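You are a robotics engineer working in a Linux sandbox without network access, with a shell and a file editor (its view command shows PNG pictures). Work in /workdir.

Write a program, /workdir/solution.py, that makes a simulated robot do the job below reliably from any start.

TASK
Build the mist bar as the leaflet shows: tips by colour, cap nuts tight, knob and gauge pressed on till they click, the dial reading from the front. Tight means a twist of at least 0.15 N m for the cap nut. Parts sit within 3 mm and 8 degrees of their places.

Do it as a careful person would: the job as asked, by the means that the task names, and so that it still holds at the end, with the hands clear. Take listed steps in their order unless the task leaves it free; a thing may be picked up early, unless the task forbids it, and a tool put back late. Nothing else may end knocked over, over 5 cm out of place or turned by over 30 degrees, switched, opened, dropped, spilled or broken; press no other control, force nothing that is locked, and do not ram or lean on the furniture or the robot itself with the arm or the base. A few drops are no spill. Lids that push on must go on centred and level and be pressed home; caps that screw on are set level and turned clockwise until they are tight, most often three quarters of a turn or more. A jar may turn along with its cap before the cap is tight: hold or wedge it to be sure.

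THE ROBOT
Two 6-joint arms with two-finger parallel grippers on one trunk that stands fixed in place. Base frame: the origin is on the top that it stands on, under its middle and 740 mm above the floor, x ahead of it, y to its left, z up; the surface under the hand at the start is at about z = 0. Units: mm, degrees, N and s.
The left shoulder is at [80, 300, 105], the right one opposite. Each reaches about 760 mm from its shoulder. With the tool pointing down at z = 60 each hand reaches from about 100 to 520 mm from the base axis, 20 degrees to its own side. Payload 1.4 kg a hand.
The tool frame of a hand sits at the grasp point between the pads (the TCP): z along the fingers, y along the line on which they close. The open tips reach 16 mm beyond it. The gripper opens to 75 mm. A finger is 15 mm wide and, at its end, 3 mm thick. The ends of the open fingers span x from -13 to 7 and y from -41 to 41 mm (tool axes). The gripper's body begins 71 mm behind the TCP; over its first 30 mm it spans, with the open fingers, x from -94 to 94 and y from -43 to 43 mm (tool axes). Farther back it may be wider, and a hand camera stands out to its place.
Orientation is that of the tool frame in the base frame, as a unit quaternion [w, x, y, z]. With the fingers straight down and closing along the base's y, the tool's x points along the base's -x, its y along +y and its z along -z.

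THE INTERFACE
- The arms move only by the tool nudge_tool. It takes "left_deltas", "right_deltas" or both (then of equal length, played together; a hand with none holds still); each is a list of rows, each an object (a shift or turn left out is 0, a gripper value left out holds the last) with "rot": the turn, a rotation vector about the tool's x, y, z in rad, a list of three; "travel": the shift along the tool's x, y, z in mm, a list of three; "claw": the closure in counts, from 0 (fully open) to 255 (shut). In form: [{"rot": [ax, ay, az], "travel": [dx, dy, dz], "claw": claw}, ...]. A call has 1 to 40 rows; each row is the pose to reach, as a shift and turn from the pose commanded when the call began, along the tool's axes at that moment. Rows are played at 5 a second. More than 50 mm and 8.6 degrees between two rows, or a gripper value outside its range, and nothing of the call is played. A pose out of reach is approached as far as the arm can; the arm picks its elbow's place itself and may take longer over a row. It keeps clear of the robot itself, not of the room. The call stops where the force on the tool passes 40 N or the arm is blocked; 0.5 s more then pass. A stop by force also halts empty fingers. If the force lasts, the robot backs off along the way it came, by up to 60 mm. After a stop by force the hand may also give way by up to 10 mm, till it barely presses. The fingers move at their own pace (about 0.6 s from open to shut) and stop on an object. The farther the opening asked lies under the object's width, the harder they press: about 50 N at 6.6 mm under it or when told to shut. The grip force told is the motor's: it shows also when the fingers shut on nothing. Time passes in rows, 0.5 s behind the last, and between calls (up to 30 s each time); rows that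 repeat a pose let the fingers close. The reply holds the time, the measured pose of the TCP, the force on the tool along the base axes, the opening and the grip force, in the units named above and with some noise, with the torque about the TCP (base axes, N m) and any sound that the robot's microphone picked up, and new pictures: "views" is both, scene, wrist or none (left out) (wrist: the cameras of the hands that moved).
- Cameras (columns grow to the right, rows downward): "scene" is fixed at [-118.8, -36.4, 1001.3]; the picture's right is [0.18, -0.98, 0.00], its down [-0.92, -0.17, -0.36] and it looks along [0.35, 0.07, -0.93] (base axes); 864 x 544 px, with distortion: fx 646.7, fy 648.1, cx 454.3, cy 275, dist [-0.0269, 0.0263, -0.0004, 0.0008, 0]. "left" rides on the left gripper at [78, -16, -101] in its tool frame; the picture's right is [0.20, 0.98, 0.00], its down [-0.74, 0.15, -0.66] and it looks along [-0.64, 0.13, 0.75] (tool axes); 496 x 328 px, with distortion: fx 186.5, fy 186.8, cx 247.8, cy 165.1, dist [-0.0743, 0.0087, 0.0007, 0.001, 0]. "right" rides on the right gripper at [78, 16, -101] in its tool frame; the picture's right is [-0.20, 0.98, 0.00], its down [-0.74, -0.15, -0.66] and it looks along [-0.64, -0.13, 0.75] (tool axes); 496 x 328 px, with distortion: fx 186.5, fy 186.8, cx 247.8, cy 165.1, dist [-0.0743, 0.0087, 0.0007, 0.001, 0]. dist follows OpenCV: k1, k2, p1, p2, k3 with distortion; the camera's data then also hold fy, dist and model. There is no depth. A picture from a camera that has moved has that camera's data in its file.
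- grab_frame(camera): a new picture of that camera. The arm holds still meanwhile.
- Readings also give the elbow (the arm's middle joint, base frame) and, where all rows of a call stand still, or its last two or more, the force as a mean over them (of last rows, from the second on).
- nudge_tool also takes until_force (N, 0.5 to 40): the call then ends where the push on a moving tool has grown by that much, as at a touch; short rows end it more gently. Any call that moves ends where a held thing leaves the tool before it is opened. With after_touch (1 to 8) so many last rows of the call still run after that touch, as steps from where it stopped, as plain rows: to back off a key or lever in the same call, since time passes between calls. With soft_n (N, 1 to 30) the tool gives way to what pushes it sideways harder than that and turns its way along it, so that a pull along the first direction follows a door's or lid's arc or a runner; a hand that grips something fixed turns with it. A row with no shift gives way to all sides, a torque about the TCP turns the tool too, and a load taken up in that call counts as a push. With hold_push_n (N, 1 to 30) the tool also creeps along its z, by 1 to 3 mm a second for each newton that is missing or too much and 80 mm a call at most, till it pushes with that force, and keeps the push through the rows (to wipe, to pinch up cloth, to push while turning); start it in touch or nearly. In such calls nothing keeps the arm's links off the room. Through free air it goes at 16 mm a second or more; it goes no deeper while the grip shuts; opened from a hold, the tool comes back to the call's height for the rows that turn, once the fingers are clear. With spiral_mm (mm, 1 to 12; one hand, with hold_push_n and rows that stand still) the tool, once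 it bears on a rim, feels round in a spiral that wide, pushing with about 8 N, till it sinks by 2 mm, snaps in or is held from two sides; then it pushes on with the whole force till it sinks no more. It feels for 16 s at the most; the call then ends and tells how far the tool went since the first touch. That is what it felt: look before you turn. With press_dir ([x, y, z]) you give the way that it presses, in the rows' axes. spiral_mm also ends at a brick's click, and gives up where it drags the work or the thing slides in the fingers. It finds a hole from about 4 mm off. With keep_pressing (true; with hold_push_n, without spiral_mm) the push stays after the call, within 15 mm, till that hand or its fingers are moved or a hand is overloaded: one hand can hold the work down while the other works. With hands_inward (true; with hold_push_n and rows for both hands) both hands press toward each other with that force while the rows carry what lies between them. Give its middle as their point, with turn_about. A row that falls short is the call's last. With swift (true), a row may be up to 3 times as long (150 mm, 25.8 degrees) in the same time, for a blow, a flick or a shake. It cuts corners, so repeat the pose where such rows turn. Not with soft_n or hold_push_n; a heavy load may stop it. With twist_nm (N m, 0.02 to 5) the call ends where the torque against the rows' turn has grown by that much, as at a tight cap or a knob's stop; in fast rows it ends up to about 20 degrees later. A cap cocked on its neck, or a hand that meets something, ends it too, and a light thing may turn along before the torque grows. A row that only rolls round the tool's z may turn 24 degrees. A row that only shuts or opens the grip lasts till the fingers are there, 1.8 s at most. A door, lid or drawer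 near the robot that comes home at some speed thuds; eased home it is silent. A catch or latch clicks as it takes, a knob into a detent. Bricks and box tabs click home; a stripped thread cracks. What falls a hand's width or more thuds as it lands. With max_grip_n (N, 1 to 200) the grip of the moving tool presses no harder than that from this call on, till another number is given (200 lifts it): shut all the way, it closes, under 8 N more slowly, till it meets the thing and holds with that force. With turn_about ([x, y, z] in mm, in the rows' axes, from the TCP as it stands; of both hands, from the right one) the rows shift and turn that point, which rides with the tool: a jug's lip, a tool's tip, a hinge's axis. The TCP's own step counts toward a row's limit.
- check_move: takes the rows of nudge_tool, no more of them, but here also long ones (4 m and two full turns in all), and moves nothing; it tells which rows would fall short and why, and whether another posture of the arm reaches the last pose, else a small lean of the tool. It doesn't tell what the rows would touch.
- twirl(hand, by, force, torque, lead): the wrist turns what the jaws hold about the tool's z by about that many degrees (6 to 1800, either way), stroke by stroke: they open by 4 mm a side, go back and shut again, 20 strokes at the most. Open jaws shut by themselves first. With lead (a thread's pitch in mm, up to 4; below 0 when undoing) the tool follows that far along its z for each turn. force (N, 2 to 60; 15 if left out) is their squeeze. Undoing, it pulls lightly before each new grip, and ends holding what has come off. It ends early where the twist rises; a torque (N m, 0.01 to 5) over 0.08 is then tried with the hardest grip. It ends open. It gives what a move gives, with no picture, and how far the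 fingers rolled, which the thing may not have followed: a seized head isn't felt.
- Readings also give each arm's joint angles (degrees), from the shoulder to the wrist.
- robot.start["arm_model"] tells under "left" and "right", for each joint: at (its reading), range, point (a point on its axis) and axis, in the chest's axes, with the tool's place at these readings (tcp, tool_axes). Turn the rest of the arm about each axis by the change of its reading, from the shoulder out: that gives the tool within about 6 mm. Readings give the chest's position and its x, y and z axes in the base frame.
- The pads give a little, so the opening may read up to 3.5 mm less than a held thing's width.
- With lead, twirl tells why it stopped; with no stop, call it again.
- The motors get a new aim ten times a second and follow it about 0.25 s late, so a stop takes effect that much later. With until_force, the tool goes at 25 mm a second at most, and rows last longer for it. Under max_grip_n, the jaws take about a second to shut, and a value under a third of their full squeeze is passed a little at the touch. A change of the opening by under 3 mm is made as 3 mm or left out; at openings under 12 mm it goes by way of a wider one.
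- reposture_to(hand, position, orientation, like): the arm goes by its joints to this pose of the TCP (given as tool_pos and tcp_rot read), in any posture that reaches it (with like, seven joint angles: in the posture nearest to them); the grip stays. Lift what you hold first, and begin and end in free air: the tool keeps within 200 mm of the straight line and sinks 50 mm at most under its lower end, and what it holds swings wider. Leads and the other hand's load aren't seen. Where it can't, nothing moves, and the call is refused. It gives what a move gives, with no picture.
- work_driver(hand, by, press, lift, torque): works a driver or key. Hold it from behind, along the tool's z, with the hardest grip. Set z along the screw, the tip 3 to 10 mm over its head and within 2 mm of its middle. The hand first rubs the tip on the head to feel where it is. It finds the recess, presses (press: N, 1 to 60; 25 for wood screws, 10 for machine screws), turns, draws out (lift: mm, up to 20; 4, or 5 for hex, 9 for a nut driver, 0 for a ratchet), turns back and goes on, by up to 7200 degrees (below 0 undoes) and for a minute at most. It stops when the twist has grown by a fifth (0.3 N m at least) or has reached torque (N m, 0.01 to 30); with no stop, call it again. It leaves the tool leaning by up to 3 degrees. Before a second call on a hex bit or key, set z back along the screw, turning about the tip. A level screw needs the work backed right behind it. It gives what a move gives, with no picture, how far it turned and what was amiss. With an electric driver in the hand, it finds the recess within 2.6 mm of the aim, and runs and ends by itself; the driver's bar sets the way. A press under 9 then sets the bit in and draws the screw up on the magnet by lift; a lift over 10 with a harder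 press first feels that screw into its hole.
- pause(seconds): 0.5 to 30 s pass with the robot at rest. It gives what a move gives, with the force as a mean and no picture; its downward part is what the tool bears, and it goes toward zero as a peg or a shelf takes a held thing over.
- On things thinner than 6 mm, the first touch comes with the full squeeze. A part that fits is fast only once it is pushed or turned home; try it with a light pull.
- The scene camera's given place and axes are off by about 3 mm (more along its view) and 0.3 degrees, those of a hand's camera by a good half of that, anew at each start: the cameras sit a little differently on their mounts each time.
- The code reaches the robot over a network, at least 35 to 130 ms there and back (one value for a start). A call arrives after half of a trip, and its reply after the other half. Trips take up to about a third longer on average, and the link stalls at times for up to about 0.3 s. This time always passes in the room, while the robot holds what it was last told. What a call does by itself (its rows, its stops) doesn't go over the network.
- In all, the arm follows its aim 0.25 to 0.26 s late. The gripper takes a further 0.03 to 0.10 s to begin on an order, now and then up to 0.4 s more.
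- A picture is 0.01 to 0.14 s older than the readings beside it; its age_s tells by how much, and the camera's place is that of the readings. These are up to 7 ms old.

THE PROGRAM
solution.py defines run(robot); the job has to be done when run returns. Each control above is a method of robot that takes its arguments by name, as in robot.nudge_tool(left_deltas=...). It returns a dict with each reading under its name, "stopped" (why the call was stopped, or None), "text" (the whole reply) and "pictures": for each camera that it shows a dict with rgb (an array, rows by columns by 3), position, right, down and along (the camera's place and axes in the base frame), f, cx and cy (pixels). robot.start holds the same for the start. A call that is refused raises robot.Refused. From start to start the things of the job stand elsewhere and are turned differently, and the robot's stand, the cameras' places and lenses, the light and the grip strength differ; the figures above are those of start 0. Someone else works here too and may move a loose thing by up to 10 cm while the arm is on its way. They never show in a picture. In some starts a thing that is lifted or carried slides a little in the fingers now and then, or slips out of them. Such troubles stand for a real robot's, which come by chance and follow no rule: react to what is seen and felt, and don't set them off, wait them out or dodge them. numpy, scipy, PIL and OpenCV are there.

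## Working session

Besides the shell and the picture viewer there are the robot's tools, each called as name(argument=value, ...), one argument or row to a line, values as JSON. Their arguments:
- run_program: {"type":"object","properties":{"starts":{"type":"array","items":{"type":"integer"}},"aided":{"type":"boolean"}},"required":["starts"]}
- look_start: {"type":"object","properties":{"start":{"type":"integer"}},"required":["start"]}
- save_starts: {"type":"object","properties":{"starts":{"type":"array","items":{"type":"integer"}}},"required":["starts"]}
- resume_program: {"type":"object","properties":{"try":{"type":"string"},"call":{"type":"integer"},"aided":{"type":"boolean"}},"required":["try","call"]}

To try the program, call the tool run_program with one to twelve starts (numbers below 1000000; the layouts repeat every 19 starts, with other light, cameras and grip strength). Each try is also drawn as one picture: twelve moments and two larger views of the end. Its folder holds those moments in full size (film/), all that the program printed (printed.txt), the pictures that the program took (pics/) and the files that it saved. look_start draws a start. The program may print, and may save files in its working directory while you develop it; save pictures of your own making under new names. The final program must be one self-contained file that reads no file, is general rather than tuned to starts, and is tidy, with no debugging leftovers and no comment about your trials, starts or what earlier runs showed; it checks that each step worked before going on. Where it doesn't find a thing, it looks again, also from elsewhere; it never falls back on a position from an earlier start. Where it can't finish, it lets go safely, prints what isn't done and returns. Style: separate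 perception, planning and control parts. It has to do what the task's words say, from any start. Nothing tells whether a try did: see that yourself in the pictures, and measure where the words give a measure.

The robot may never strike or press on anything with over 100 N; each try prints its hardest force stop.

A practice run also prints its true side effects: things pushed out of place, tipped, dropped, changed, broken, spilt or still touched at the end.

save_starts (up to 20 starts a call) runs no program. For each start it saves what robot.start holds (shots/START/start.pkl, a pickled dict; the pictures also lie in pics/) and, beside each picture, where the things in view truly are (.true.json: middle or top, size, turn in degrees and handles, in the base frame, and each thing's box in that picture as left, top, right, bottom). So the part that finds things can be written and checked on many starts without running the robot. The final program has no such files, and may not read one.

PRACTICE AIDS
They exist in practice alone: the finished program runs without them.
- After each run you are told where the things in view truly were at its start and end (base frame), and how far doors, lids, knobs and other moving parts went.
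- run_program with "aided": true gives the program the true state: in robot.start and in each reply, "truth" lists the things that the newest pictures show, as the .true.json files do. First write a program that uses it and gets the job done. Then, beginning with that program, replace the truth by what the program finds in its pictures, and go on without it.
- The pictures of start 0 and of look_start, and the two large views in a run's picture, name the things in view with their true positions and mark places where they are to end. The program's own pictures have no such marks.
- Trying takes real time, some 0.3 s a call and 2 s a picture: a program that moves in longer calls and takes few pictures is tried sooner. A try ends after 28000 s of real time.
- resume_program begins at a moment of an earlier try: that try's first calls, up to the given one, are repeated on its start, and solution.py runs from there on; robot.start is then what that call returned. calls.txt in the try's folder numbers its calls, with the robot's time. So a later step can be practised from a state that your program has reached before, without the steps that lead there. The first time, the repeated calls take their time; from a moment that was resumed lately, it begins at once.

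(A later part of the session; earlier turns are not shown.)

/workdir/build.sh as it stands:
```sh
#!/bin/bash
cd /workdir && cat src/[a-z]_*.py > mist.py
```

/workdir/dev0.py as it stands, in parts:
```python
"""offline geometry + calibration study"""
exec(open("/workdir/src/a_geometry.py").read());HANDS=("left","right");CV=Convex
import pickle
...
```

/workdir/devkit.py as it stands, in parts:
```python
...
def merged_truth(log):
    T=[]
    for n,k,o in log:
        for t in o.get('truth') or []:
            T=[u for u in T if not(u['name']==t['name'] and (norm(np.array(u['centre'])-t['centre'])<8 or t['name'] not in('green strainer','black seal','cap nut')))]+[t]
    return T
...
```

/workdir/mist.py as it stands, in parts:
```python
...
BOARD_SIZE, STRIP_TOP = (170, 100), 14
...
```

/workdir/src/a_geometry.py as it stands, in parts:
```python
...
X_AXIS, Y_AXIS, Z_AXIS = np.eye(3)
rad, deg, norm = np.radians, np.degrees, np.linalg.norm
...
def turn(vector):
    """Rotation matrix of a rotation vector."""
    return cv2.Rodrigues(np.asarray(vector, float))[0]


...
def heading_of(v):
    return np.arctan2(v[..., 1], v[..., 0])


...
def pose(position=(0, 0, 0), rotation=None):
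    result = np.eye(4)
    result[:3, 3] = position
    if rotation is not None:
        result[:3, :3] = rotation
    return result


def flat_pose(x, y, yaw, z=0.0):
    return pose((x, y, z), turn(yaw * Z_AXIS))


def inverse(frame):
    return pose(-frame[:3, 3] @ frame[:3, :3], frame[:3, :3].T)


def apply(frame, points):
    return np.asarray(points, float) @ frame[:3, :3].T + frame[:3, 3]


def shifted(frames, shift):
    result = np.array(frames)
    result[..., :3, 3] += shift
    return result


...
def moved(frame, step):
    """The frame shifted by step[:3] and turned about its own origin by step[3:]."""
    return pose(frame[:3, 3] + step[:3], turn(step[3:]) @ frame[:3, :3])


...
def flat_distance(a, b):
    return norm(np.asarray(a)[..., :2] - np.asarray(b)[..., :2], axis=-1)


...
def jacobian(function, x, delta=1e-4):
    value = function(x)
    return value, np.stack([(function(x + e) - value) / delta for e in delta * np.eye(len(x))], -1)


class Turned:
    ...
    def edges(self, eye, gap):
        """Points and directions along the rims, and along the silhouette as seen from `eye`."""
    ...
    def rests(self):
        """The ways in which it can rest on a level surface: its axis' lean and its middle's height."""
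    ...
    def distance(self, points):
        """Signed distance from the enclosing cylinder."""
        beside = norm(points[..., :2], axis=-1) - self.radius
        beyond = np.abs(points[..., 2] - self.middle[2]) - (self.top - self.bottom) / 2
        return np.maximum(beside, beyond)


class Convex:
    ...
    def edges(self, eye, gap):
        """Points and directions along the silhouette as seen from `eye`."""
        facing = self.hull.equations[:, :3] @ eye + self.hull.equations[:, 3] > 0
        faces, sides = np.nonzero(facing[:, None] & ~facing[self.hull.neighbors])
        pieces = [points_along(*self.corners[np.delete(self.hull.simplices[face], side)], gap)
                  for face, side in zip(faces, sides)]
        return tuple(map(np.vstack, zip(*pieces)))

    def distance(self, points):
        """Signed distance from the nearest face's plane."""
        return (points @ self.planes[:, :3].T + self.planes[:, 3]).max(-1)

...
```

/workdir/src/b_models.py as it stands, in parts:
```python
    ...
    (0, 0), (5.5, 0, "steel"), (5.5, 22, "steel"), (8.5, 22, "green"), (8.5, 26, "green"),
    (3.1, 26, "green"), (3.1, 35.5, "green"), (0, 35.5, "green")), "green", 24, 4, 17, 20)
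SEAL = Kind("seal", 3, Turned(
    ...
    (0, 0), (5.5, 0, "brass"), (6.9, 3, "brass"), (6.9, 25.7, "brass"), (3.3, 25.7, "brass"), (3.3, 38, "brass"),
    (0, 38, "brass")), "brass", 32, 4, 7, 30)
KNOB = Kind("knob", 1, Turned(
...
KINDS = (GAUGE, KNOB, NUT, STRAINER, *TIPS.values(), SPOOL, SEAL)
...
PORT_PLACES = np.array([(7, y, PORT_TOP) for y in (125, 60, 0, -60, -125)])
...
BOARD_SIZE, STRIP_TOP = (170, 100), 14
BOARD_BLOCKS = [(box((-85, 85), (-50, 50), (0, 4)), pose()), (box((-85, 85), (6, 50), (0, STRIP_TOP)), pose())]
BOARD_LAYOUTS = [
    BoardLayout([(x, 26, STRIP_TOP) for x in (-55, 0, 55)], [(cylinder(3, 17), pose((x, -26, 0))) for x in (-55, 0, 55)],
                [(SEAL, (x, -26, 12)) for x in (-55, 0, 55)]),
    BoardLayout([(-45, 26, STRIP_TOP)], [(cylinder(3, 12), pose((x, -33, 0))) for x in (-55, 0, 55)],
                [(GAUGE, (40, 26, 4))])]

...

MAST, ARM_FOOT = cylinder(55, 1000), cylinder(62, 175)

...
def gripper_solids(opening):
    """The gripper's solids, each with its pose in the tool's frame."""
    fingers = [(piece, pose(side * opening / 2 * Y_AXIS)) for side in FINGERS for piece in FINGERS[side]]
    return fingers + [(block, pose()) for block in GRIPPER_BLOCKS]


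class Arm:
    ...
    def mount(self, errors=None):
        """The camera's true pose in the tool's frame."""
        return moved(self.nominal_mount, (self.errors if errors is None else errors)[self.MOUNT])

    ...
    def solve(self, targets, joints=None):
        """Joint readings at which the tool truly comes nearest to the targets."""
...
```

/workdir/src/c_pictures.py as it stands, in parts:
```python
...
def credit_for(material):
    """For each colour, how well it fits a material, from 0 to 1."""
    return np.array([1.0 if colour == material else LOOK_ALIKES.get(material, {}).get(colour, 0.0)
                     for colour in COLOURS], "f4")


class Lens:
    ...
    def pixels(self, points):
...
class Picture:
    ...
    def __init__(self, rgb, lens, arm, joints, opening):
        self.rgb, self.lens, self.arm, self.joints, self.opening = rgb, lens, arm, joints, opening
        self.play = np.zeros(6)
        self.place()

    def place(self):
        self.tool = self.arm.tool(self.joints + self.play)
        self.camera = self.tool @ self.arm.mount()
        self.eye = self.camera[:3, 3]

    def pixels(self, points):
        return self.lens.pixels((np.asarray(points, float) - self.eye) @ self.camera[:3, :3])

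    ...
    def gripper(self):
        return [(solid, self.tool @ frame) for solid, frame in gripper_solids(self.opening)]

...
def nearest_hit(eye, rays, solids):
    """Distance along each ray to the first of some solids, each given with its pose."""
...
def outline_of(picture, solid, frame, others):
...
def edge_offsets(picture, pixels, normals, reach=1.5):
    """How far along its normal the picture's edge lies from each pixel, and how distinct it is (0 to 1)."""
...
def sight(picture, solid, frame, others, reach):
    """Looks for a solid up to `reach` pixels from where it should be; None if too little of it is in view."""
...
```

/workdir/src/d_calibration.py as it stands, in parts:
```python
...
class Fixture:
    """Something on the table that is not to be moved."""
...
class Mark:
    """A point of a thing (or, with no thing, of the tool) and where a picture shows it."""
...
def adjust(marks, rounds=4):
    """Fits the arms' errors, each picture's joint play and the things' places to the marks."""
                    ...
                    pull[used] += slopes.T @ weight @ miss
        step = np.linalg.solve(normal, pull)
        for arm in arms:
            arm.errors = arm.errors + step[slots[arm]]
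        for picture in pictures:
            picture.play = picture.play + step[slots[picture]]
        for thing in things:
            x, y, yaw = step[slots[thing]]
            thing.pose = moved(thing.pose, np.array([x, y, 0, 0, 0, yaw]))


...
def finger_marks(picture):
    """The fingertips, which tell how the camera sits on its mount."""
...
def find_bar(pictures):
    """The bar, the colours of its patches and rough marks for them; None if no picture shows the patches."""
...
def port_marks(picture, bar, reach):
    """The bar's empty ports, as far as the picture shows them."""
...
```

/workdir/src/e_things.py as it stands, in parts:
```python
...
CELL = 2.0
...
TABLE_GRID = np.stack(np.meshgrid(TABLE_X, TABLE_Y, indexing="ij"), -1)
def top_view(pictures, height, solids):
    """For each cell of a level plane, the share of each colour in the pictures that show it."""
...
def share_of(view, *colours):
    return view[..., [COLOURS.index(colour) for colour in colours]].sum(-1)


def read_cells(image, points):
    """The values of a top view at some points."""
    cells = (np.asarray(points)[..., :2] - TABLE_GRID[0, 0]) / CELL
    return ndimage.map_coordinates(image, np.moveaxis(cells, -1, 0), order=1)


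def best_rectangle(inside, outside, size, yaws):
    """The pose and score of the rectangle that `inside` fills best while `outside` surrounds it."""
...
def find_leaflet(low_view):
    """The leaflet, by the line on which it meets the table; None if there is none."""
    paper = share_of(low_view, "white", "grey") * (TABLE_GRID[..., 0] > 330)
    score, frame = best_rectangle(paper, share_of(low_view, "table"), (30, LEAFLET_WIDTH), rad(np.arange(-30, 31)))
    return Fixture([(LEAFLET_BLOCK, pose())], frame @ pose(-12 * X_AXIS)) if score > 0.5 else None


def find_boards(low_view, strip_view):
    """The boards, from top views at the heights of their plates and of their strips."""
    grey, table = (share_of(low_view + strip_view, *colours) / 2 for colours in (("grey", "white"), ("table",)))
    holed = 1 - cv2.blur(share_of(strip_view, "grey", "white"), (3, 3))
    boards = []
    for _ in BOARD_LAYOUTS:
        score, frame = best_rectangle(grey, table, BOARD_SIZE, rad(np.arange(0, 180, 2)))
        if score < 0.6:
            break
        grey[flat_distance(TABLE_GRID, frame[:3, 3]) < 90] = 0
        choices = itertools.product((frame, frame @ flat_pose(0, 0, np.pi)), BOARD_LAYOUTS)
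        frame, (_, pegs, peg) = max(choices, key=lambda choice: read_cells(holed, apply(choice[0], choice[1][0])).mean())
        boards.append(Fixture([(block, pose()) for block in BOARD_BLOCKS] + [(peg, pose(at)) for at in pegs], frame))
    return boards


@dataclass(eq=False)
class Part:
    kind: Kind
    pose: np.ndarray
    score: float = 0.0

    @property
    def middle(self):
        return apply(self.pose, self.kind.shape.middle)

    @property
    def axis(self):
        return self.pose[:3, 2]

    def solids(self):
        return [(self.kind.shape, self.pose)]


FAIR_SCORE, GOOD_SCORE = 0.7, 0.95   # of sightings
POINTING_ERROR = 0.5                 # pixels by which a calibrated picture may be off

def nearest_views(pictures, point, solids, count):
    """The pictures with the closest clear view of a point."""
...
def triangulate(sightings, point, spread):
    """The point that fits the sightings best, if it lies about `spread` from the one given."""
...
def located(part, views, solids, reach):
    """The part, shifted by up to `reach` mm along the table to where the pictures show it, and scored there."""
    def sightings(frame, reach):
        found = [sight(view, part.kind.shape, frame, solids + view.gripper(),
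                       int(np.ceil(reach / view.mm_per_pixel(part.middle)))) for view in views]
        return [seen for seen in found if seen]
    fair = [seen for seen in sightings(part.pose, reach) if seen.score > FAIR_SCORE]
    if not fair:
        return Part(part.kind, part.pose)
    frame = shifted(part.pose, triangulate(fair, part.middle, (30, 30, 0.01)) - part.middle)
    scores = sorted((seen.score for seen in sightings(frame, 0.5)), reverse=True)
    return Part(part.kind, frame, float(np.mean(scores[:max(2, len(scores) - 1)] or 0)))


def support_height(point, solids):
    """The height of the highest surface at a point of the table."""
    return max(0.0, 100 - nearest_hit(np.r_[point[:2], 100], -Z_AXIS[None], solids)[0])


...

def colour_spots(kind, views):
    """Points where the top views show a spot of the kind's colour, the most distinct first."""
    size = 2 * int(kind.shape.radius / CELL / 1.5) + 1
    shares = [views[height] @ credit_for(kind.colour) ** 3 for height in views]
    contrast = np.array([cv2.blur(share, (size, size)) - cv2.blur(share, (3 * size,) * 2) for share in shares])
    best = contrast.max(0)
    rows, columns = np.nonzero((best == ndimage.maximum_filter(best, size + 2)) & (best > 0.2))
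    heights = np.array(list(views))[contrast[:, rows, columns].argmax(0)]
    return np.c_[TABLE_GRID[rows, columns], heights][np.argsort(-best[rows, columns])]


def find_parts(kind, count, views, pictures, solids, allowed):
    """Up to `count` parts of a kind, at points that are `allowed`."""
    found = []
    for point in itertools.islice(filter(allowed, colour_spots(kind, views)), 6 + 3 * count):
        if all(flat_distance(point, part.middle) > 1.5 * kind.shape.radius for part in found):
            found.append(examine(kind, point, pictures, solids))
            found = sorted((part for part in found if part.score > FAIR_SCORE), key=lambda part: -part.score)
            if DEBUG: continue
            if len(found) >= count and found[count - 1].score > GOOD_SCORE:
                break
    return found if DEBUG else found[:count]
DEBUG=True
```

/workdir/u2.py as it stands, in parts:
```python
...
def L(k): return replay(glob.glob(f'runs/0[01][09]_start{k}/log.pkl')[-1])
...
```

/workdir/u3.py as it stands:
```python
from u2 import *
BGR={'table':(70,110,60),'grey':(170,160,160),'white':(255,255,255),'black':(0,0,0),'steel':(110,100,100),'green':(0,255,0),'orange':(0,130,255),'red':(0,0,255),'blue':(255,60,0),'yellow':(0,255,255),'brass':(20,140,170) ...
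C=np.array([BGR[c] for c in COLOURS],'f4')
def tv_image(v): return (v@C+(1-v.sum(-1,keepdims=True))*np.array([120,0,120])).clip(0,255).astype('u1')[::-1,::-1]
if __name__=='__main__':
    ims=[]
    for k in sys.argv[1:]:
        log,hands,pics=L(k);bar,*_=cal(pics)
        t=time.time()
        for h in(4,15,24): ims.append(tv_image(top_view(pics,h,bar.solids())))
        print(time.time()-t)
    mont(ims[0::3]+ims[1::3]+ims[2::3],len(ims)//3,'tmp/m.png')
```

```bash
cd /workdir; python - <<'E'
p='src/b_models.py';s=open(p).read()
s=s.replace("(x, 26, STRIP_TOP)","(x, 28, STRIP_TOP)").replace("(-45, 26, STRIP_TOP)","(-45, 28, STRIP_TOP)").replace("(x, -33, 0)","(x, -32, 0)").replace("(40, 26, 4)","(40, 28, 4)")
s=s.replace('"green", 24, 4, 17, 20)','"green", 24, 6, 17, 20)').replace('"brass", 32, 4, 7, 30)','"brass", 21, 5, 14, 30)')
open(p,'w').write(s)
p='src/d_calibration.py';s=open(p).read()
s=s.replace('''    pose: np.ndarray

    def solids(self):
        return [(solid, self.pose @ frame) for solid, frame in self.blocks]
''','''    pose: np.ndarray
    layout: BoardLayout = None

    def solids(self):
        return [(solid, self.pose @ frame) for solid, frame in self.blocks]
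''')
open(p,'w').write(s)
p='src/c_pictures.py';s=open(p).read()
s+='''

def fitted(picture, shape, frame, others, motions):
    """The pose near `frame` whose outline lies on the picture's edges.

    `motions` are the steps that the pose may take, each of about its likely size.
    """
    amounts = np.zeros(len(motions))
    for reach in (2.5, 1.5, 1.5):
        outline = outline_of(picture, shape, moved(frame, amounts @ motions), others)
        if len(outline.pixels) < 10:
            break
        offsets, weights = edge_offsets(picture, outline.pixels, outline.normals, reach)
        _, slopes = jacobian(lambda each: (picture.pixels(apply(moved(frame, each @ motions), outline.points))
                                           * outline.normals).sum(1), amounts)
        step = 0 * amounts
        for _ in range(4):
            trust = weights / (1 + ((offsets - slopes @ step) / 0.7) ** 2)
            step = np.linalg.solve(slopes.T @ (trust[:, None] * slopes) + np.eye(len(step)),
                                   slopes.T @ (trust * offsets) - amounts)
        amounts = amounts + step
    return moved(frame, amounts @ motions)


def pivot(frame, point, axis):
    """The step of a frame that turns it about an axis through a point, by the axis' length."""
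    return np.r_[np.cross(axis, frame[:3, 3] - point), axis]
'''
open(p,'w').write(s)
p='src/e_things.py';s=open(p).read()
s=s.replace('''        frame, (_, pegs, peg) = max(choices, key=lambda choice: read_cells(holed, apply(choice[0], choice[1][0])).mean())
        boards.append(Fixture([(block, pose()) for block in BOARD_BLOCKS] + [(peg, pose(at)) for at in pegs], frame))''','''        frame, layout = max(choices, key=lambda choice: read_cells(holed, apply(choice[0], choice[1].holes)).mean())
        boards.append(Fixture(BOARD_BLOCKS + layout.pegs, frame, layout))''')
s=s.replace("FAIR_SCORE, GOOD_SCORE = 0.7, 0.95   # of sightings\nPOINTING_ERROR = 0.5                 #","FAIR_SCORE, GOOD_SCORE = 0.7, 1.15   # of sightings\nPOINTING_ERROR = 0.5                 #")
a=s.index('def support_height')
s=s[:a]+'''def colour_spots(kind, views):
    """Points where the top views show a spot of the kind's colour, the most distinct first."""
    size = 2 * int(kind.shape.radius / CELL / 1.5) + 1
    shares = [view @ credit_for(kind.colour) ** 3 for view in views.values()]
    contrast = np.array([cv2.blur(share, (size, size)) - cv2.blur(share, (3 * size,) * 2) for share in shares])
    best = contrast.max(0)
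    rows, columns = np.nonzero((best == ndimage.maximum_filter(best, size + 2)) & (best > 0.15))
    heights = np.array(list(views))[contrast[:, rows, columns].argmax(0)]
    return np.c_[TABLE_GRID[rows, columns], heights][np.argsort(-best[rows, columns])]


class Scene:
    """What is known of the things on the table."""

    VIEW_HEIGHTS = 3, STRIP_TOP, 24, 40

    def __init__(self, arms):
        self.robot_solids = [(MAST, pose())] + [(ARM_FOOT, pose(arm.base)) for arm in arms]
        self.bar = self.leaflet = self.patch_colours = self.bare_table = None
        self.boards, self.loose, self.fitted, self.marks = [], [], [], []

    def fixed_solids(self):
        fixtures = [fixture for fixture in (self.bar, self.leaflet, *self.boards) if fixture]
        return self.robot_solids + [solid for fixture in fixtures for solid in fixture.solids()]

    def solids(self, without=None):
        return self.fixed_solids() + [solid for part in self.loose + self.fitted if part is not without
                                      for solid in part.solids()]

    def port(self, number):
        """The pose of a port's mouth."""
        return self.bar.pose @ pose(PORT_PLACES[number])

    def calibrate(self, pictures):
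        """Finds the bar and calibrates the arms against it. Tells whether that worked."""
        found = find_bar(pictures)
        if found is None:
            return False
        self.bar, self.patch_colours, patches = found
        fingers = [mark for picture in pictures if picture.opening > 10 for mark in finger_marks(picture)]
        adjust(fingers + patches, 6)
        for reach in (8, 3):
            self.marks = fingers + [mark for picture in pictures for mark in port_marks(picture, self.bar, reach)]
            adjust(self.marks)
        return True

    def port_sightings(self, arm):
        return sum(mark.thing is self.bar and mark.picture.arm is arm for mark in self.marks)

    def refine_calibration(self, pictures):
        """Adds the standing parts to the marks, which carries the calibration to all of the table."""
        for part in (part for part in self.loose if part.axis[2] > 0.99 and part.score > GOOD_SCORE):
            solids = self.solids(without=part)
            for picture in nearest_views(pictures, part.middle, solids, 10):
                seen = sight(picture, part.kind.shape, part.pose, solids + picture.gripper(), 3)
                if seen and seen.score > GOOD_SCORE and seen.share > 0.8 and norm(picture.eye - part.middle) < 400:
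                    self.marks.append(Mark(part, part.kind.shape.middle, picture, seen.pixel, seen.precision))
        adjust(self.marks)

    def find_fixtures(self, pictures):
        low_view = top_view(pictures, self.VIEW_HEIGHTS[0], self.robot_solids + self.bar.solids())
        self.bare_table = share_of(low_view, "table") > 0.6
        self.leaflet = find_leaflet(low_view)
        self.boards = find_boards(low_view, top_view(pictures, STRIP_TOP, self.robot_solids + self.bar.solids()))

    def missing(self, kind):
        return kind.count - sum(part.kind is kind for part in self.loose + self.fitted)

    def find_parts(self, pictures):
        """Looks in the pictures for all parts whose place is not known."""
        tall = self.robot_solids + [solid for fixture in (self.bar, self.leaflet) if fixture for solid in fixture.solids()]
        views = {height: top_view(pictures, height, tall) for height in self.VIEW_HEIGHTS}
        found = []
        for kind in filter(self.missing, KINDS):
            own = []
            for point in itertools.islice(filter(self.may_hold_part, colour_spots(kind, views)), 6 + 3 * kind.count):
                if sum(part.score > GOOD_SCORE for part in own) >= self.missing(kind):
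                    break
                if all(flat_distance(point, part.middle) > kind.shape.radius for part in own):
                    own += [part for part in [self.examine(kind, point, pictures)] if part.score > FAIR_SCORE]
            found += own
        for part in sorted(found, key=lambda part: -part.score):
            if self.missing(part.kind) and self.may_hold_part(part.middle):
                self.loose.append(part)

    def may_hold_part(self, point):
        """Whether a point is on the table and clear of everything known that may look like a part."""
        point = np.r_[point[:2], 20]
        holes = [apply(board.pose, hole) for board in self.boards for hole in board.layout.holes]
        taken = holes + [part.middle for part in self.loose] + [self.port(number)[:3, 3] for number in range(5)]
        solids = self.robot_solids + self.bar.solids()[1:] + (self.leaflet.solids() if self.leaflet else [])
        return (abs(point[1] - self.bar.pose[1, 3]) < TABLE_HALF_WIDTH and flat_distance(taken, point).min() > 11
                and clearances(point[None], solids)[0] > 3)

    def poses_at(self, kind, point):
        """The poses in which a part may rest with its colour at a point of the table."""
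        for board in self.boards:
            for seat in (apply(board.pose, seat) for owner, seat in board.layout.seats if owner is kind):
                if flat_distance(seat, point) < 9:
                    return [pose(seat)]
        shape, flats = kind.shape, [solid for solid in self.fixed_solids() if isinstance(solid[0], Convex)]
        floor = max(0.0, 100 - nearest_hit(np.r_[point[:2], 100], -Z_AXIS[None], flats)[0])
        coloured = [band for band, material in enumerate(shape.materials) if material == kind.colour]
        along = np.mean(shape.profile[coloured, 1]) - shape.middle[2]
        rotations = [(turn(yaw * Z_AXIS) @ turn(lean * Y_AXIS), height) for lean, height in shape.rests()
                     for yaw in rad(np.arange(0, 360, 24) if np.sin(lean) > 0.1 else [0])]
        return [pose(np.r_[point[:2] - along * rotation[:2, 2], floor + height] - rotation @ shape.middle, rotation)
                for rotation, height in rotations]

    def examine(self, kind, point, pictures):
        """The best reading of the pictures as a part of this kind near a point."""
        solids = self.solids()
        views = nearest_views(pictures, point, solids, 5)
        guesses = [located(Part(kind, frame), views[:2], solids, 6) for frame in self.poses_at(kind, point)]
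        guesses = [located(part, views, solids, 3) for part in sorted(guesses, key=lambda part: -part.score)[:3]]
        return max(guesses, key=lambda part: part.score + 0.04 * part.axis[2])
'''
s=s.replace('''    frame = shifted(part.pose, triangulate(fair, part.middle, (30, 30, 0.01)) - part.middle)
''','''    frame = shifted(part.pose, triangulate(fair, part.middle, (30, 30, 0.01)) - part.middle)
    if abs(part.axis[2]) < 0.9:
        motions = np.array([np.r_[X_AXIS, 0, 0, 0], np.r_[Y_AXIS, 0, 0, 0],
                            pivot(frame, apply(frame, part.kind.shape.middle), 0.2 * Z_AXIS)])
        frame = fitted(fair[0].picture, part.kind.shape, frame, solids + fair[0].picture.gripper(), motions)
''')
open(p,'w').write(s)
p='src/d_calibration.py';s=open(p).read()
s=s.replace('''            thing.pose = moved(thing.pose, np.array([x, y, 0, 0, 0, yaw]))
''','''            thing.pose = moved(thing.pose, np.array([x, y, 0, 0, 0, yaw]))
''')
open(p,'w').write(s)
p='src/a_geometry.py';s=open(p).read()
s+='''

def clearances(points, solids, most=30.0):
    """The distance of each point from some solids, each given with its pose; `most` if it is farther."""
    flat = points.reshape(-1, 3)
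    least, low, high = np.full(len(flat), most), flat.min(0), flat.max(0)
    for solid, frame in solids:
        middle, reach = apply(frame, solid.middle), solid.bound + most
        if norm(middle - middle.clip(low, high)) < reach:
            near = np.flatnonzero(((flat - middle) ** 2).sum(1) < reach ** 2)
            least[near] = np.minimum(least[near], solid.distance(apply(inverse(frame), flat[near])))
    return least.reshape(points.shape[:-1])
'''
open(p,'w').write(s)
p='src/b_models.py';s=open(p).read()
s=s.replace("MAST, ARM_FOOT =","TABLE_HALF_WIDTH = 600  # the bar is in the table's middle\nMAST, ARM_FOOT =")
open(p,'w').write(s)
# pictures follow the calibration by themselves
p='src/c_pictures.py';s=open(p).read()
s=s.replace('''        self.play = np.zeros(6)
        self.place()

    def place(self):
        self.tool = self.arm.tool(self.joints + self.play)
        self.camera = self.tool @ self.arm.mount()
        self.eye = self.camera[:3, 3]
''','''        self.play, self.placed_by = np.zeros(6), None

    @property
    def camera(self):
        if self.placed_by is not self.arm.errors:
            self.placed_by, self.place = self.arm.errors, self.arm.tool(self.joints + self.play) @ self.arm.mount()
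        return self.place

    @property
    def tool(self):
        return self.camera @ inverse(self.arm.mount())

    @property
    def eye(self):
        return self.camera[:3, 3]
''').replace('''        return [(solid, self.tool @ frame) for solid, frame in gripper_solids(self.opening)]''','''        tool = self.tool
        return [(solid, tool @ frame) for solid, frame in gripper_solids(self.opening)]''')
open(p,'w').write(s)
E
./build.sh; cat > u6.py <<'E'
from u3 import *
def scene_of(k):
    log,hands,pics=L(k)
    sc=Scene([h.arm for h in hands.values()]);sc.calibrate(pics);sc.find_fixtures(pics);sc.find_parts(pics);sc.refine_calibration(pics)
    return log,hands,pics,sc
if __name__=='__main__':
  for k in map(int,sys.argv[1:]):
    t0=time.time();log,hands,pics,sc=scene_of(k);T=merged_truth(log);out=[];E=[]
    for kd in KINDS:
        if sc.missing(kd): out.append('MISSING '+kd.name)
    for f in sc.loose:
        tr=[t for t in T if NAME.get(t['name']) is f.kind]
        t=min(tr,key=lambda t:norm(f.middle-t['centre']));e=f.middle-t['centre'];E.append(e)
        lean=deg(np.arccos(f.axis[2].clip(-1,1)))
        if norm(e+(1,0,0))>2.2 or f.score<1.15 or lean>5 or t['tilt']: out.append('%s %.2f (%.1f %.1f %.1f)'%(f.kind.name,f.score,*e)+(' L%.0f/%d'%(lean,t['tilt']) if lean>5 or t['tilt'] else ''))
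    print(k,'%.0fs'%(time.time()-t0),np.mean(E,0),np.std(E,0),' | '.join(out),flush=True)
    pickle.dump(dict(errors={s:h.arm.errors for s,h in hands.items()},bar=sc.bar.pose,leaf=sc.leaflet.pose,boards=[(b.pose,BOARD_LAYOUTS.index(b.layout)) for b in sc.boards],parts=[(KINDS.index(p.kind),p.pose) for p in sc.loose],bare=sc.bare_table,start={a:b for a,b in log[0][2].items()}),open(f'tmp/scene{k}.pkl','wb'))
E
export OMP_NUM_THREADS=1; python u6.py $(seq 0 9) > tmp/a.txt 2>&1 & python u6.py $(seq 10 18) > tmp/b.txt 2>&1; wait; cat tmp/a.txt tmp/b.txt
```

```text
0 20s [-1.41  0.95 -0.21] [0.33 0.75 0.24] strainer 1.06 (-1.6 2.8 -0.2) L82/83
1 20s [-1.91  0.18 -0.21] [0.67 1.12 0.24] strainer 1.39 (-3.2 -2.2 -0.3) | spool 1.15 (-2.7 2.6 -0.0) | strainer 1.10 (-2.7 1.3 -0.2)
2 19s [-1.72 -0.48 -0.21] [0.74 0.42 0.24] knob 1.76 (-3.1 -0.6 -0.3)
3 23s [ 11.82 -39.11  -0.32] [ 40.45 118.96   0.24] MISSING red tip | MISSING yellow tip | MISSING blue tip | MISSING seal | seal 1.21 (133.2 -396.0 -0.0) | strainer 1.09 (-2.0 3.7 -0.2) | strainer 1.03 (-1.9 1.1 -0.2)
4 20s [-1.57 -0.5  -0.22] [0.49 0.34 0.24] spool 0.93 (-2.5 -1.5 -0.1) L90/90
5 19s [-1.54 -1.15 -0.21] [1.14 0.41 0.24] knob 1.70 (-3.8 -0.7 -0.3) | strainer 1.18 (-3.4 -0.4 -0.2)
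6 21s [-1.28 -0.68 -0.24] [0.88 0.34 0.24] MISSING seal | spool 1.21 (-3.4 -0.7 -0.1) L90/90 | strainer 1.13 (-3.2 -1.1 -0.3)
7 19s [-1.35 -0.73 -0.23] [0.64 0.7  0.25] MISSING seal | strainer 1.16 (-1.8 -2.3 -0.2)
8 19s [-2.1   0.88 -0.21] [0.53 0.45 0.24] gauge 1.83 (-2.9 1.6 -0.3) | strainer 1.17 (-3.4 -0.3 -0.3)
9 18s [-1.38  0.34 -0.21] [0.44 0.35 0.24] 
10 19s [-1.92  0.55 -0.21] [0.41 0.48 0.24] 
11 19s [-1.74  0.88 -0.18] [0.48 0.46 0.22] MISSING cap nut
12 18s [-1.76  0.08 -0.21] [0.39 0.4  0.24] 
13 19s [-2.25  0.01 -0.21] [0.66 0.65 0.24] gauge 1.77 (-3.7 0.8 -0.3) | red tip 1.53 (-3.0 1.4 0.0)
14 20s [-1.13 -0.32 -0.21] [0.58 0.38 0.24] 
15 21s [-0.64 -0.45 -0.23] [0.56 0.27 0.26] MISSING gauge | MISSING seal
16 19s [-1.46 -0.4  -0.21] [0.49 0.43 0.24] strainer 1.53 (-2.0 -0.4 -0.2) L0/2
17 20s [-1.54  0.71 -0.21] [0.73 0.5  0.24] gauge 1.75 (-2.7 1.6 -0.3) | red tip 1.52 (-3.0 1.0 0.0)
18 19s [-1.57 -0.13 -0.21] [0.31 0.55 0.24] 
```

```bash
cd /workdir; cat > u10.py <<'E'
from u6 import *
for k in map(int,sys.argv[1:]):
    log,hands,pics,sc=scene_of(k);T=merged_truth(log)
    print(k,[(b.pose[:2,3],round(deg(heading_of(b.pose[:3,0]))),BOARD_LAYOUTS.index(b.layout)) for b in sc.boards],[(t['centre'],t['yaw']) for t in T if 'board' in t['name']])
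    tall=sc.robot_solids+sc.bar.solids()+sc.leaflet.solids();V={h:top_view(pics,h,tall) for h in sc.VIEW_HEIGHTS}
    for t in T:
        kd=NAME.get(t['name'])
        if kd and not any(f.kind is kd and norm(f.middle-t['centre'])<8 for f in sc.loose):
            sp=colour_spots(kd,V);ok=[p for p in sp if sc.may_hold_part(p)];d=flat_distance(np.array(ok),t['centre']);i=d.argmin()
            P=sc.examine(kd,np.array(t['centre']),pics)
            print('  ',t['name'],t['centre'],'spot rank',i,ok[i],'may',sc.may_hold_part(np.array(t['centre'])),'score at truth',P.score,sc.examine(kd,ok[i],pics).score)
E
export OMP_NUM_THREADS=1; python u10.py 3 6 > tmp/a.txt 2>&1 & python u10.py 7 11 15 > tmp/b.txt 2>&1; wait; cat tmp/a.txt tmp/b.txt
```

```text
3 [(array([256.,  66.]), -102, 0), (array([ 316., -422.]), 82, 0)] [([255.0, 66.0, 9.0], -101.0), ([320.0, -422.0, 7.0], -96.0)]
   black seal [240.0, 125.0, 14.0] spot rank 6 [238. 126.   3.] may True score at truth 1.6964184001574032 1.6964184001574032
   red spray tip [282.0, -473.0, 13.0] spot rank 0 [346. -96.  40.] may False score at truth 1.3588738342927873 0.0
   black seal [230.0, 71.0, 14.0] spot rank 7 [228.  72.   3.] may True score at truth 1.776438094835047 1.799713359375579
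   yellow spray tip [294.0, -364.0, 13.0] spot rank 0 [ 346. -154.   40.] may False score at truth 0.9823405943747598 0.5597463619583047
   black seal [219.0, 17.0, 14.0] spot rank 13 [218.  18.   3.] may True score at truth 1.8145199800119285 1.8145199800119285
   blue spray tip [288.0, -418.0, 13.0] spot rank 0 [ 348. -220.   40.] may False score at truth 1.28572650337078 0.6327884177230805
6 [(array([218., 252.]), -68, 0), (array([ 226., -194.]), -102, 1)] [([229.0, -193.0, 7.0], -101.0), ([219.0, 253.0, 9.0], -68.0)]
   black seal [195.0, 243.0, 14.0] spot rank 13 [194. 246.   3.] may True score at truth 1.7755969484047849 1.7755969484047849
7 [(array([258., 138.]), -90, 0), (array([ 366., -346.]), -112, 1)] [([258.0, 140.0, 9.0], -90.0), ([369.0, -345.0, 7.0], -112.0)]
   black seal [232.0, 140.0, 14.0] spot rank 10 [232. 140.   3.] may True score at truth 1.8049400901596435 1.8049400901596435
11 [(array([270., 454.]), -88, 0), (array([126., 142.]), -110, 1)] [([126.0, 141.0, 7.0], -110.0), ([271.0, 454.0, 9.0], -88.0)]
   cap nut [282.0, 247.0, 13.0] spot rank 0 [282. 244.   3.] may True score at truth 1.3799784626947154 1.3834137478150603
15 [(array([258., 190.]), -90, 0), (array([ 208., -230.]), -116, 1)] [([258.0, 190.0, 9.0], -90.0), ([208.0, -230.0, 7.0], -115.0)]
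   black seal [232.0, 190.0, 14.0] spot rank 4 [232. 192.   3.] may True score at truth 1.7636042530046399 1.7636042530046399
   pressure gauge [216.0, -278.0, 23.0] spot rank 4 [ 220. -278.   40.] may True score at truth 1.6304452488633097 1.6304452488633097
```

```bash
cd /workdir; python - <<'E'
p='src/e_things.py';s=open(p).read()
a=s.index('def find_boards');b=s.index('@dataclass(eq=False)\nclass Part')
s=s[:a]+'''def find_boards(low_view, strip_view, pictures):
    """The boards, from top views at the heights of their plates and of their strips."""
    def strip_score(frame):
        strip = BOARD_BLOCKS[1][0]
        views = nearest_views(pictures, frame[:3, 3], [], 6)
        return sum(seen.edge_score for view in views if (seen := sight(view, strip, frame, view.gripper(), 3)))

    grey, table = (share_of(low_view + strip_view, *colours) / 2 for colours in (("grey", "white"), ("table",)))
    dark = cv2.blur(share_of(strip_view, "black"), (3, 3))
    boards = []
    for _ in BOARD_LAYOUTS:
        score, frame = best_rectangle(grey, table, BOARD_SIZE, rad(np.arange(0, 180, 2)))
        if score < 0.6:
            break
        grey[flat_distance(TABLE_GRID, frame[:3, 3]) < 90] = 0
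        print('   strip',strip_score(frame),strip_score(frame @ flat_pose(0, 0, np.pi)))
        frame = max((frame, frame @ flat_pose(0, 0, np.pi)), key=strip_score)
        layout = max(BOARD_LAYOUTS, key=lambda layout: read_cells(dark, apply(frame, layout.holes)).mean())
        boards.append(Fixture(BOARD_BLOCKS + layout.pegs, frame, layout))
    return boards


'''+s[b:]
s=s.replace('''        low_view = top_view(pictures, self.VIEW_HEIGHTS[0], self.robot_solids + self.bar.solids())
''','''        low_view, strip_view = (top_view(pictures, height, self.robot_solids + self.bar.solids())
                                for height in self.VIEW_HEIGHTS[:2])
''').replace("find_boards(low_view, top_view(pictures, STRIP_TOP, self.robot_solids + self.bar.solids()))","find_boards(low_view, strip_view, pictures)")
s=s.replace('''                if sum(part.score > GOOD_SCORE for part in own) >= self.missing(kind):
                    break
                if all(flat_distance(point, part.middle) > kind.shape.radius for part in own):
                    own += [part for part in [self.examine(kind, point, pictures)] if part.score > FAIR_SCORE]
''','''                if sum(part.score > SURE_SCORE for part in own) >= self.missing(kind):
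                    break
                part = self.examine(kind, point, pictures)
                if (part.score > FAIR_SCORE and self.may_hold_part(part.middle)
                        and all(flat_distance(part.middle, other.middle) > 3 or part.score > other.score for other in own)):
                    own = [other for other in own if flat_distance(part.middle, other.middle) > 11] + [part]
''')
s=s.replace("FAIR_SCORE, GOOD_SCORE = 0.7, 1.15   # of sightings\nPOINTING_ERROR = 0.5                 #","FAIR_SCORE, GOOD_SCORE, SURE_SCORE = 0.7, 1.1, 1.35  # of sightings\nPOINTING_ERROR = 0.5  #")
s=s.replace('''                if (part.score > FAIR_SCORE and self.may_hold_part(part.middle)
                        and all(flat_distance(part.middle, other.middle) > 3 or part.score > other.score for other in own)):
                    own = [other for other in own if flat_distance(part.middle, other.middle) > 11] + [part]
''','''                rivals = [other for other in own if flat_distance(part.middle, other.middle) < 11]
                if part.score > max([FAIR_SCORE] + [other.score for other in rivals]) and self.may_hold_part(part.middle):
                    own = [other for other in own if other not in rivals] + [part]
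''')
s=s.replace('''        guesses = [located(Part(kind, frame), views[:2], solids, 6) for frame in self.poses_at(kind, point)]
        guesses = [located(part, views, solids, 3) for part in sorted(guesses, key=lambda part: -part.score)[:3]]
        return max(guesses, key=lambda part: part.score + 0.04 * part.axis[2])
''','''        guesses = [located(Part(kind, frame), views[:1], solids, 8) for frame in self.poses_at(kind, point)]
        guesses = sorted(guesses, key=lambda part: -part.score - abs(part.axis[2]) ** 9)[:4]
        return max((located(part, views, solids, 5) for part in guesses), key=lambda part: part.score + 0.04 * part.axis[2])
''')
open(p,'w').write(s)
E
./build.sh; export OMP_NUM_THREADS=1; python u6.py $(seq 0 9) > tmp/a.txt 2>&1 & python u6.py $(seq 10 18) > tmp/b.txt 2>&1; wait; cat tmp/a.txt tmp/b.txt | grep -v strip;  cat tmp/a.txt tmp/b.txt | grep strip | awk '{printf "%.1f/%.1f ",$2,$3}'
```

```text
0 20s [-1.4   0.95 -0.21] [0.33 0.74 0.24] strainer 1.06 (-1.6 2.8 -0.2) L82/83
1 21s [ 1.69 37.32  3.34] [ 9.88 99.85  9.15] strainer 1.39 (-3.1 -2.1 -0.3) | spool 1.17 (-2.7 2.6 -0.0) | strainer 1.09 (-3.1 1.2 -0.2) | blue tip 0.78 (16.2 194.7 26.7) L103/0 | red tip 0.71 (34.5 364.0 26.7) L103/0
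2 18s [-1.76 -0.51 -0.21] [0.77 0.42 0.24] knob 1.76 (-3.2 -0.6 -0.3) | strainer 1.34 (-3.2 0.4 -0.3)
3 21s [ 13.44 -17.83  -1.09] [54.07 65.65  3.04] MISSING seal | strainer 1.15 (-2.4 0.4 -0.2) | strainer 1.08 (-2.2 0.5 -0.2) | strainer 1.02 (-2.5 1.1 -0.2) | seal 0.91 (208.4 -254.5 -12.0)
4 21s [-1.62 -0.39 -0.22] [0.44 0.24 0.24] spool 1.27 (-1.6 -0.7 -0.1) L90/90
5 19s [-1.5  -1.28 -0.21] [1.1  0.5  0.24] knob 1.70 (-3.7 -0.7 -0.3) | strainer 1.20 (-3.2 -2.6 -0.2)
6 25s [-1.29 -0.7  -0.24] [0.89 0.33 0.24] MISSING seal | spool 1.23 (-3.3 -0.8 -0.1) L90/90 | strainer 1.13 (-3.4 -1.1 -0.3)
7 20s [ 11.39 -28.95  -0.09] [ 47.35 102.38   3.44] MISSING red tip | blue tip 1.36 (-6.6 1.8 10.0) | seal 1.16 (182.0 -398.1 -8.0) | strainer 1.13 (-1.8 -2.2 -0.2)
8 19s [-2.07  0.88 -0.21] [0.52 0.48 0.24] gauge 1.83 (-2.8 1.6 -0.3) | strainer 1.17 (-3.3 -0.3 -0.3)
9 19s [-1.4   0.28 -0.21] [0.43 0.39 0.24] 
10 18s [-1.91  0.57 -0.21] [0.41 0.47 0.24] 
11 20s [-1.64  0.89 -0.21] [0.48 0.41 0.24] 
12 18s [-1.76  0.1  -0.21] [0.39 0.39 0.24] 
13 20s [-2.26  0.01 -0.21] [0.65 0.67 0.24] gauge 1.76 (-3.7 0.8 -0.3) | red tip 1.53 (-3.0 1.4 0.0)
14 24s [-1.14 -0.2  -0.21] [0.6  0.35 0.24] 
15 25s [-0.64 -0.36 -0.21] [0.51 0.27 0.24] 
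16 20s [-1.44 -0.37 -0.21] [0.48 0.44 0.24] strainer 1.53 (-2.0 -0.4 -0.2) L0/2
17 22s [-1.54  0.72 -0.21] [0.73 0.52 0.24] gauge 1.75 (-2.7 1.6 -0.3) | red tip 1.52 (-3.0 1.0 -0.0)
18 21s [-1.56 -0.1  -0.21] [0.31 0.55 0.24] 
2.7/3.6 3.3/4.2 2.6/4.6 3.9/3.9 1.9/4.7 2.1/3.9 2.2/4.6 3.5/3.7 2.7/4.7 2.4/3.7 1.4/2.8 3.1/4.6 3.0/3.9 3.5/3.9 2.6/4.6 3.9/3.8 2.3/4.4 2.7/3.7 2.6/4.7 2.2/2.8 2.6/3.9 1.8/5.0 3.0/4.6 2.0/2.1 1.1/1.9 3.0/4.7 3.0/4.9 2.8/4.0 1.5/3.9 3.1/4.1 3.1/4.9 2.4/4.5 2.6/2.7 2.4/4.3 2.1/4.3 2.7/3.9 3.2/4.7 1.9/2.9 
```

```bash
cd /workdir; python - <<'E'
p='src/e_things.py';s=open(p).read()
a=s.index('def find_boards');b=s.index('@dataclass(eq=False)\nclass Part')
s=s[:a]+'''def find_boards(low_view, strip_view):
    """The boards, from top views at the heights of their plates and of their strips."""
    def likelihood(board):
        """Dark holes tell which board it is and which way round; in doubt, its strip is at the back."""
        return read_cells(dark, apply(board.pose, board.layout.holes)).mean() + 0.2 * board.pose[0, 1]

    grey, table = (share_of(low_view + strip_view, *colours) / 2 for colours in (("grey", "white"), ("table",)))
    dark = cv2.blur(share_of(strip_view, "black"), (3, 3))
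    boards = []
    for _ in BOARD_LAYOUTS:
        score, frame = best_rectangle(grey, table, BOARD_SIZE, rad(np.arange(0, 180, 2)))
        if score < 0.6:
            break
        grey[flat_distance(TABLE_GRID, frame[:3, 3]) < 90] = 0
        choices = [Fixture(BOARD_BLOCKS + layout.pegs, frame @ flat_pose(0, 0, yaw), layout)
                   for layout in BOARD_LAYOUTS for yaw in (0, np.pi)]
        print('   strip',np.sort([likelihood(c) for c in choices])[-1],np.sort([likelihood(c) for c in choices])[-2])
        boards.append(max(choices, key=likelihood))
    return boards


'''+s[b:]
s=s.replace("find_boards(low_view, strip_view, pictures)","find_boards(low_view, strip_view)")
s=s.replace('''            for point in itertools.islice(filter(self.may_hold_part, colour_spots(kind, views)), 6 + 3 * kind.count):
''','''            points = filter(self.may_hold_part, [*self.seats(kind), *colour_spots(kind, views)])
            for point in itertools.islice(points, 8 + 4 * kind.count):
''')
s=s.replace('''        for board in self.boards:
            for seat in (apply(board.pose, seat) for owner, seat in board.layout.seats if owner is kind):
                if flat_distance(seat, point) < 9:
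                    return [pose(seat)]
''','''        for seat in self.seats(kind):
            if flat_distance(seat, point) < 9:
                return [pose(seat)]
''')
s=s.replace('''    def poses_at(self''','''    def seats(self, kind):
        """The places where the boards hold parts of a kind."""
        return [apply(board.pose, seat) for board in self.boards for owner, seat in board.layout.seats if owner is kind]

    def poses_at(self''')
open(p,'w').write(s)
E
./build.sh; export OMP_NUM_THREADS=1; python u6.py $(seq 0 9) > tmp/a.txt 2>&1 & python u6.py $(seq 10 18) > tmp/b.txt 2>&1; wait; cat tmp/a.txt tmp/b.txt | grep -v strip;  cat tmp/a.txt tmp/b.txt | grep strip | awk '{printf "%.1f/%.1f ",$2,$3}'; sed -i "/print('   strip'/d" src/e_things.py
```

```text
0 20s [-1.4   0.95 -0.21] [0.33 0.74 0.24] strainer 1.06 (-1.6 2.8 -0.2) L82/83
1 22s [-1.93  0.18 -0.21] [0.71 1.12 0.24] strainer 1.39 (-3.2 -2.2 -0.3) | spool 1.17 (-2.7 2.6 -0.0) | strainer 1.09 (-3.1 1.2 -0.2)
2 20s [-1.76 -0.51 -0.21] [0.77 0.42 0.24] knob 1.76 (-3.2 -0.6 -0.3) | strainer 1.34 (-3.2 0.4 -0.3)
3 21s [-1.6   0.16 -0.21] [0.49 0.43 0.24] strainer 1.15 (-2.5 0.1 -0.2) | strainer 1.08 (-2.2 0.5 -0.2) | strainer 1.02 (-2.5 1.1 -0.2)
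4 21s [-1.62 -0.39 -0.22] [0.44 0.24 0.24] spool 1.27 (-1.6 -0.7 -0.1) L90/90
5 18s [-1.5  -1.28 -0.21] [1.1  0.5  0.24] knob 1.70 (-3.7 -0.7 -0.3) | strainer 1.20 (-3.2 -2.6 -0.2)
6 25s [-1.25 -0.64 -0.22] [0.87 0.37 0.24] spool 1.23 (-3.3 -0.8 -0.1) L90/90 | strainer 1.13 (-3.4 -1.1 -0.3)
7 19s [-1.36 -0.72 -0.21] [0.62 0.7  0.24] strainer 1.13 (-1.8 -2.3 -0.2)
8 18s [-2.07  0.88 -0.21] [0.52 0.48 0.24] gauge 1.83 (-2.8 1.6 -0.3) | strainer 1.17 (-3.3 -0.3 -0.3)
9 18s [-1.39  0.28 -0.21] [0.43 0.4  0.24] 
10 18s [-1.91  0.57 -0.21] [0.41 0.47 0.24] 
11 21s [-1.64  0.89 -0.21] [0.48 0.41 0.24] 
12 19s [-1.76  0.1  -0.21] [0.39 0.39 0.24] 
13 21s [-2.26  0.01 -0.21] [0.65 0.67 0.24] gauge 1.76 (-3.7 0.8 -0.3) | red tip 1.53 (-3.0 1.4 0.0)
14 25s [-1.14 -0.2  -0.21] [0.6  0.35 0.24] 
15 24s [-0.65 -0.36 -0.21] [0.51 0.27 0.24] 
16 19s [-1.45 -0.37 -0.21] [0.48 0.44 0.24] strainer 1.53 (-2.0 -0.4 -0.2) L0/2
17 22s [-1.54  0.72 -0.21] [0.73 0.52 0.24] gauge 1.80 (-2.8 1.6 -0.3) | red tip 1.52 (-3.0 1.0 -0.0)
18 21s [-1.56 -0.11 -0.21] [0.31 0.55 0.24] 
1.1/0.4 1.2/0.2 1.2/0.4 1.2/0.3 1.2/0.2 1.2/0.2 1.1/0.3 1.2/0.2 1.2/0.2 1.2/0.2 1.2/0.2 1.2/0.4 1.1/0.3 1.2/0.2 1.2/0.4 1.1/0.3 1.2/0.3 1.2/0.2 1.1/0.4 1.2/0.2 1.2/0.2 1.2/0.3 1.2/0.2 1.2/0.3 1.2/0.2 1.2/0.2 1.2/0.3 1.2/0.2 1.1/0.2 1.2/0.2 1.2/0.2 1.2/0.2 1.2/0.3 1.2/0.2 1.2/0.2 1.1/0.3 1.2/0.3 1.2/0.2 
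```

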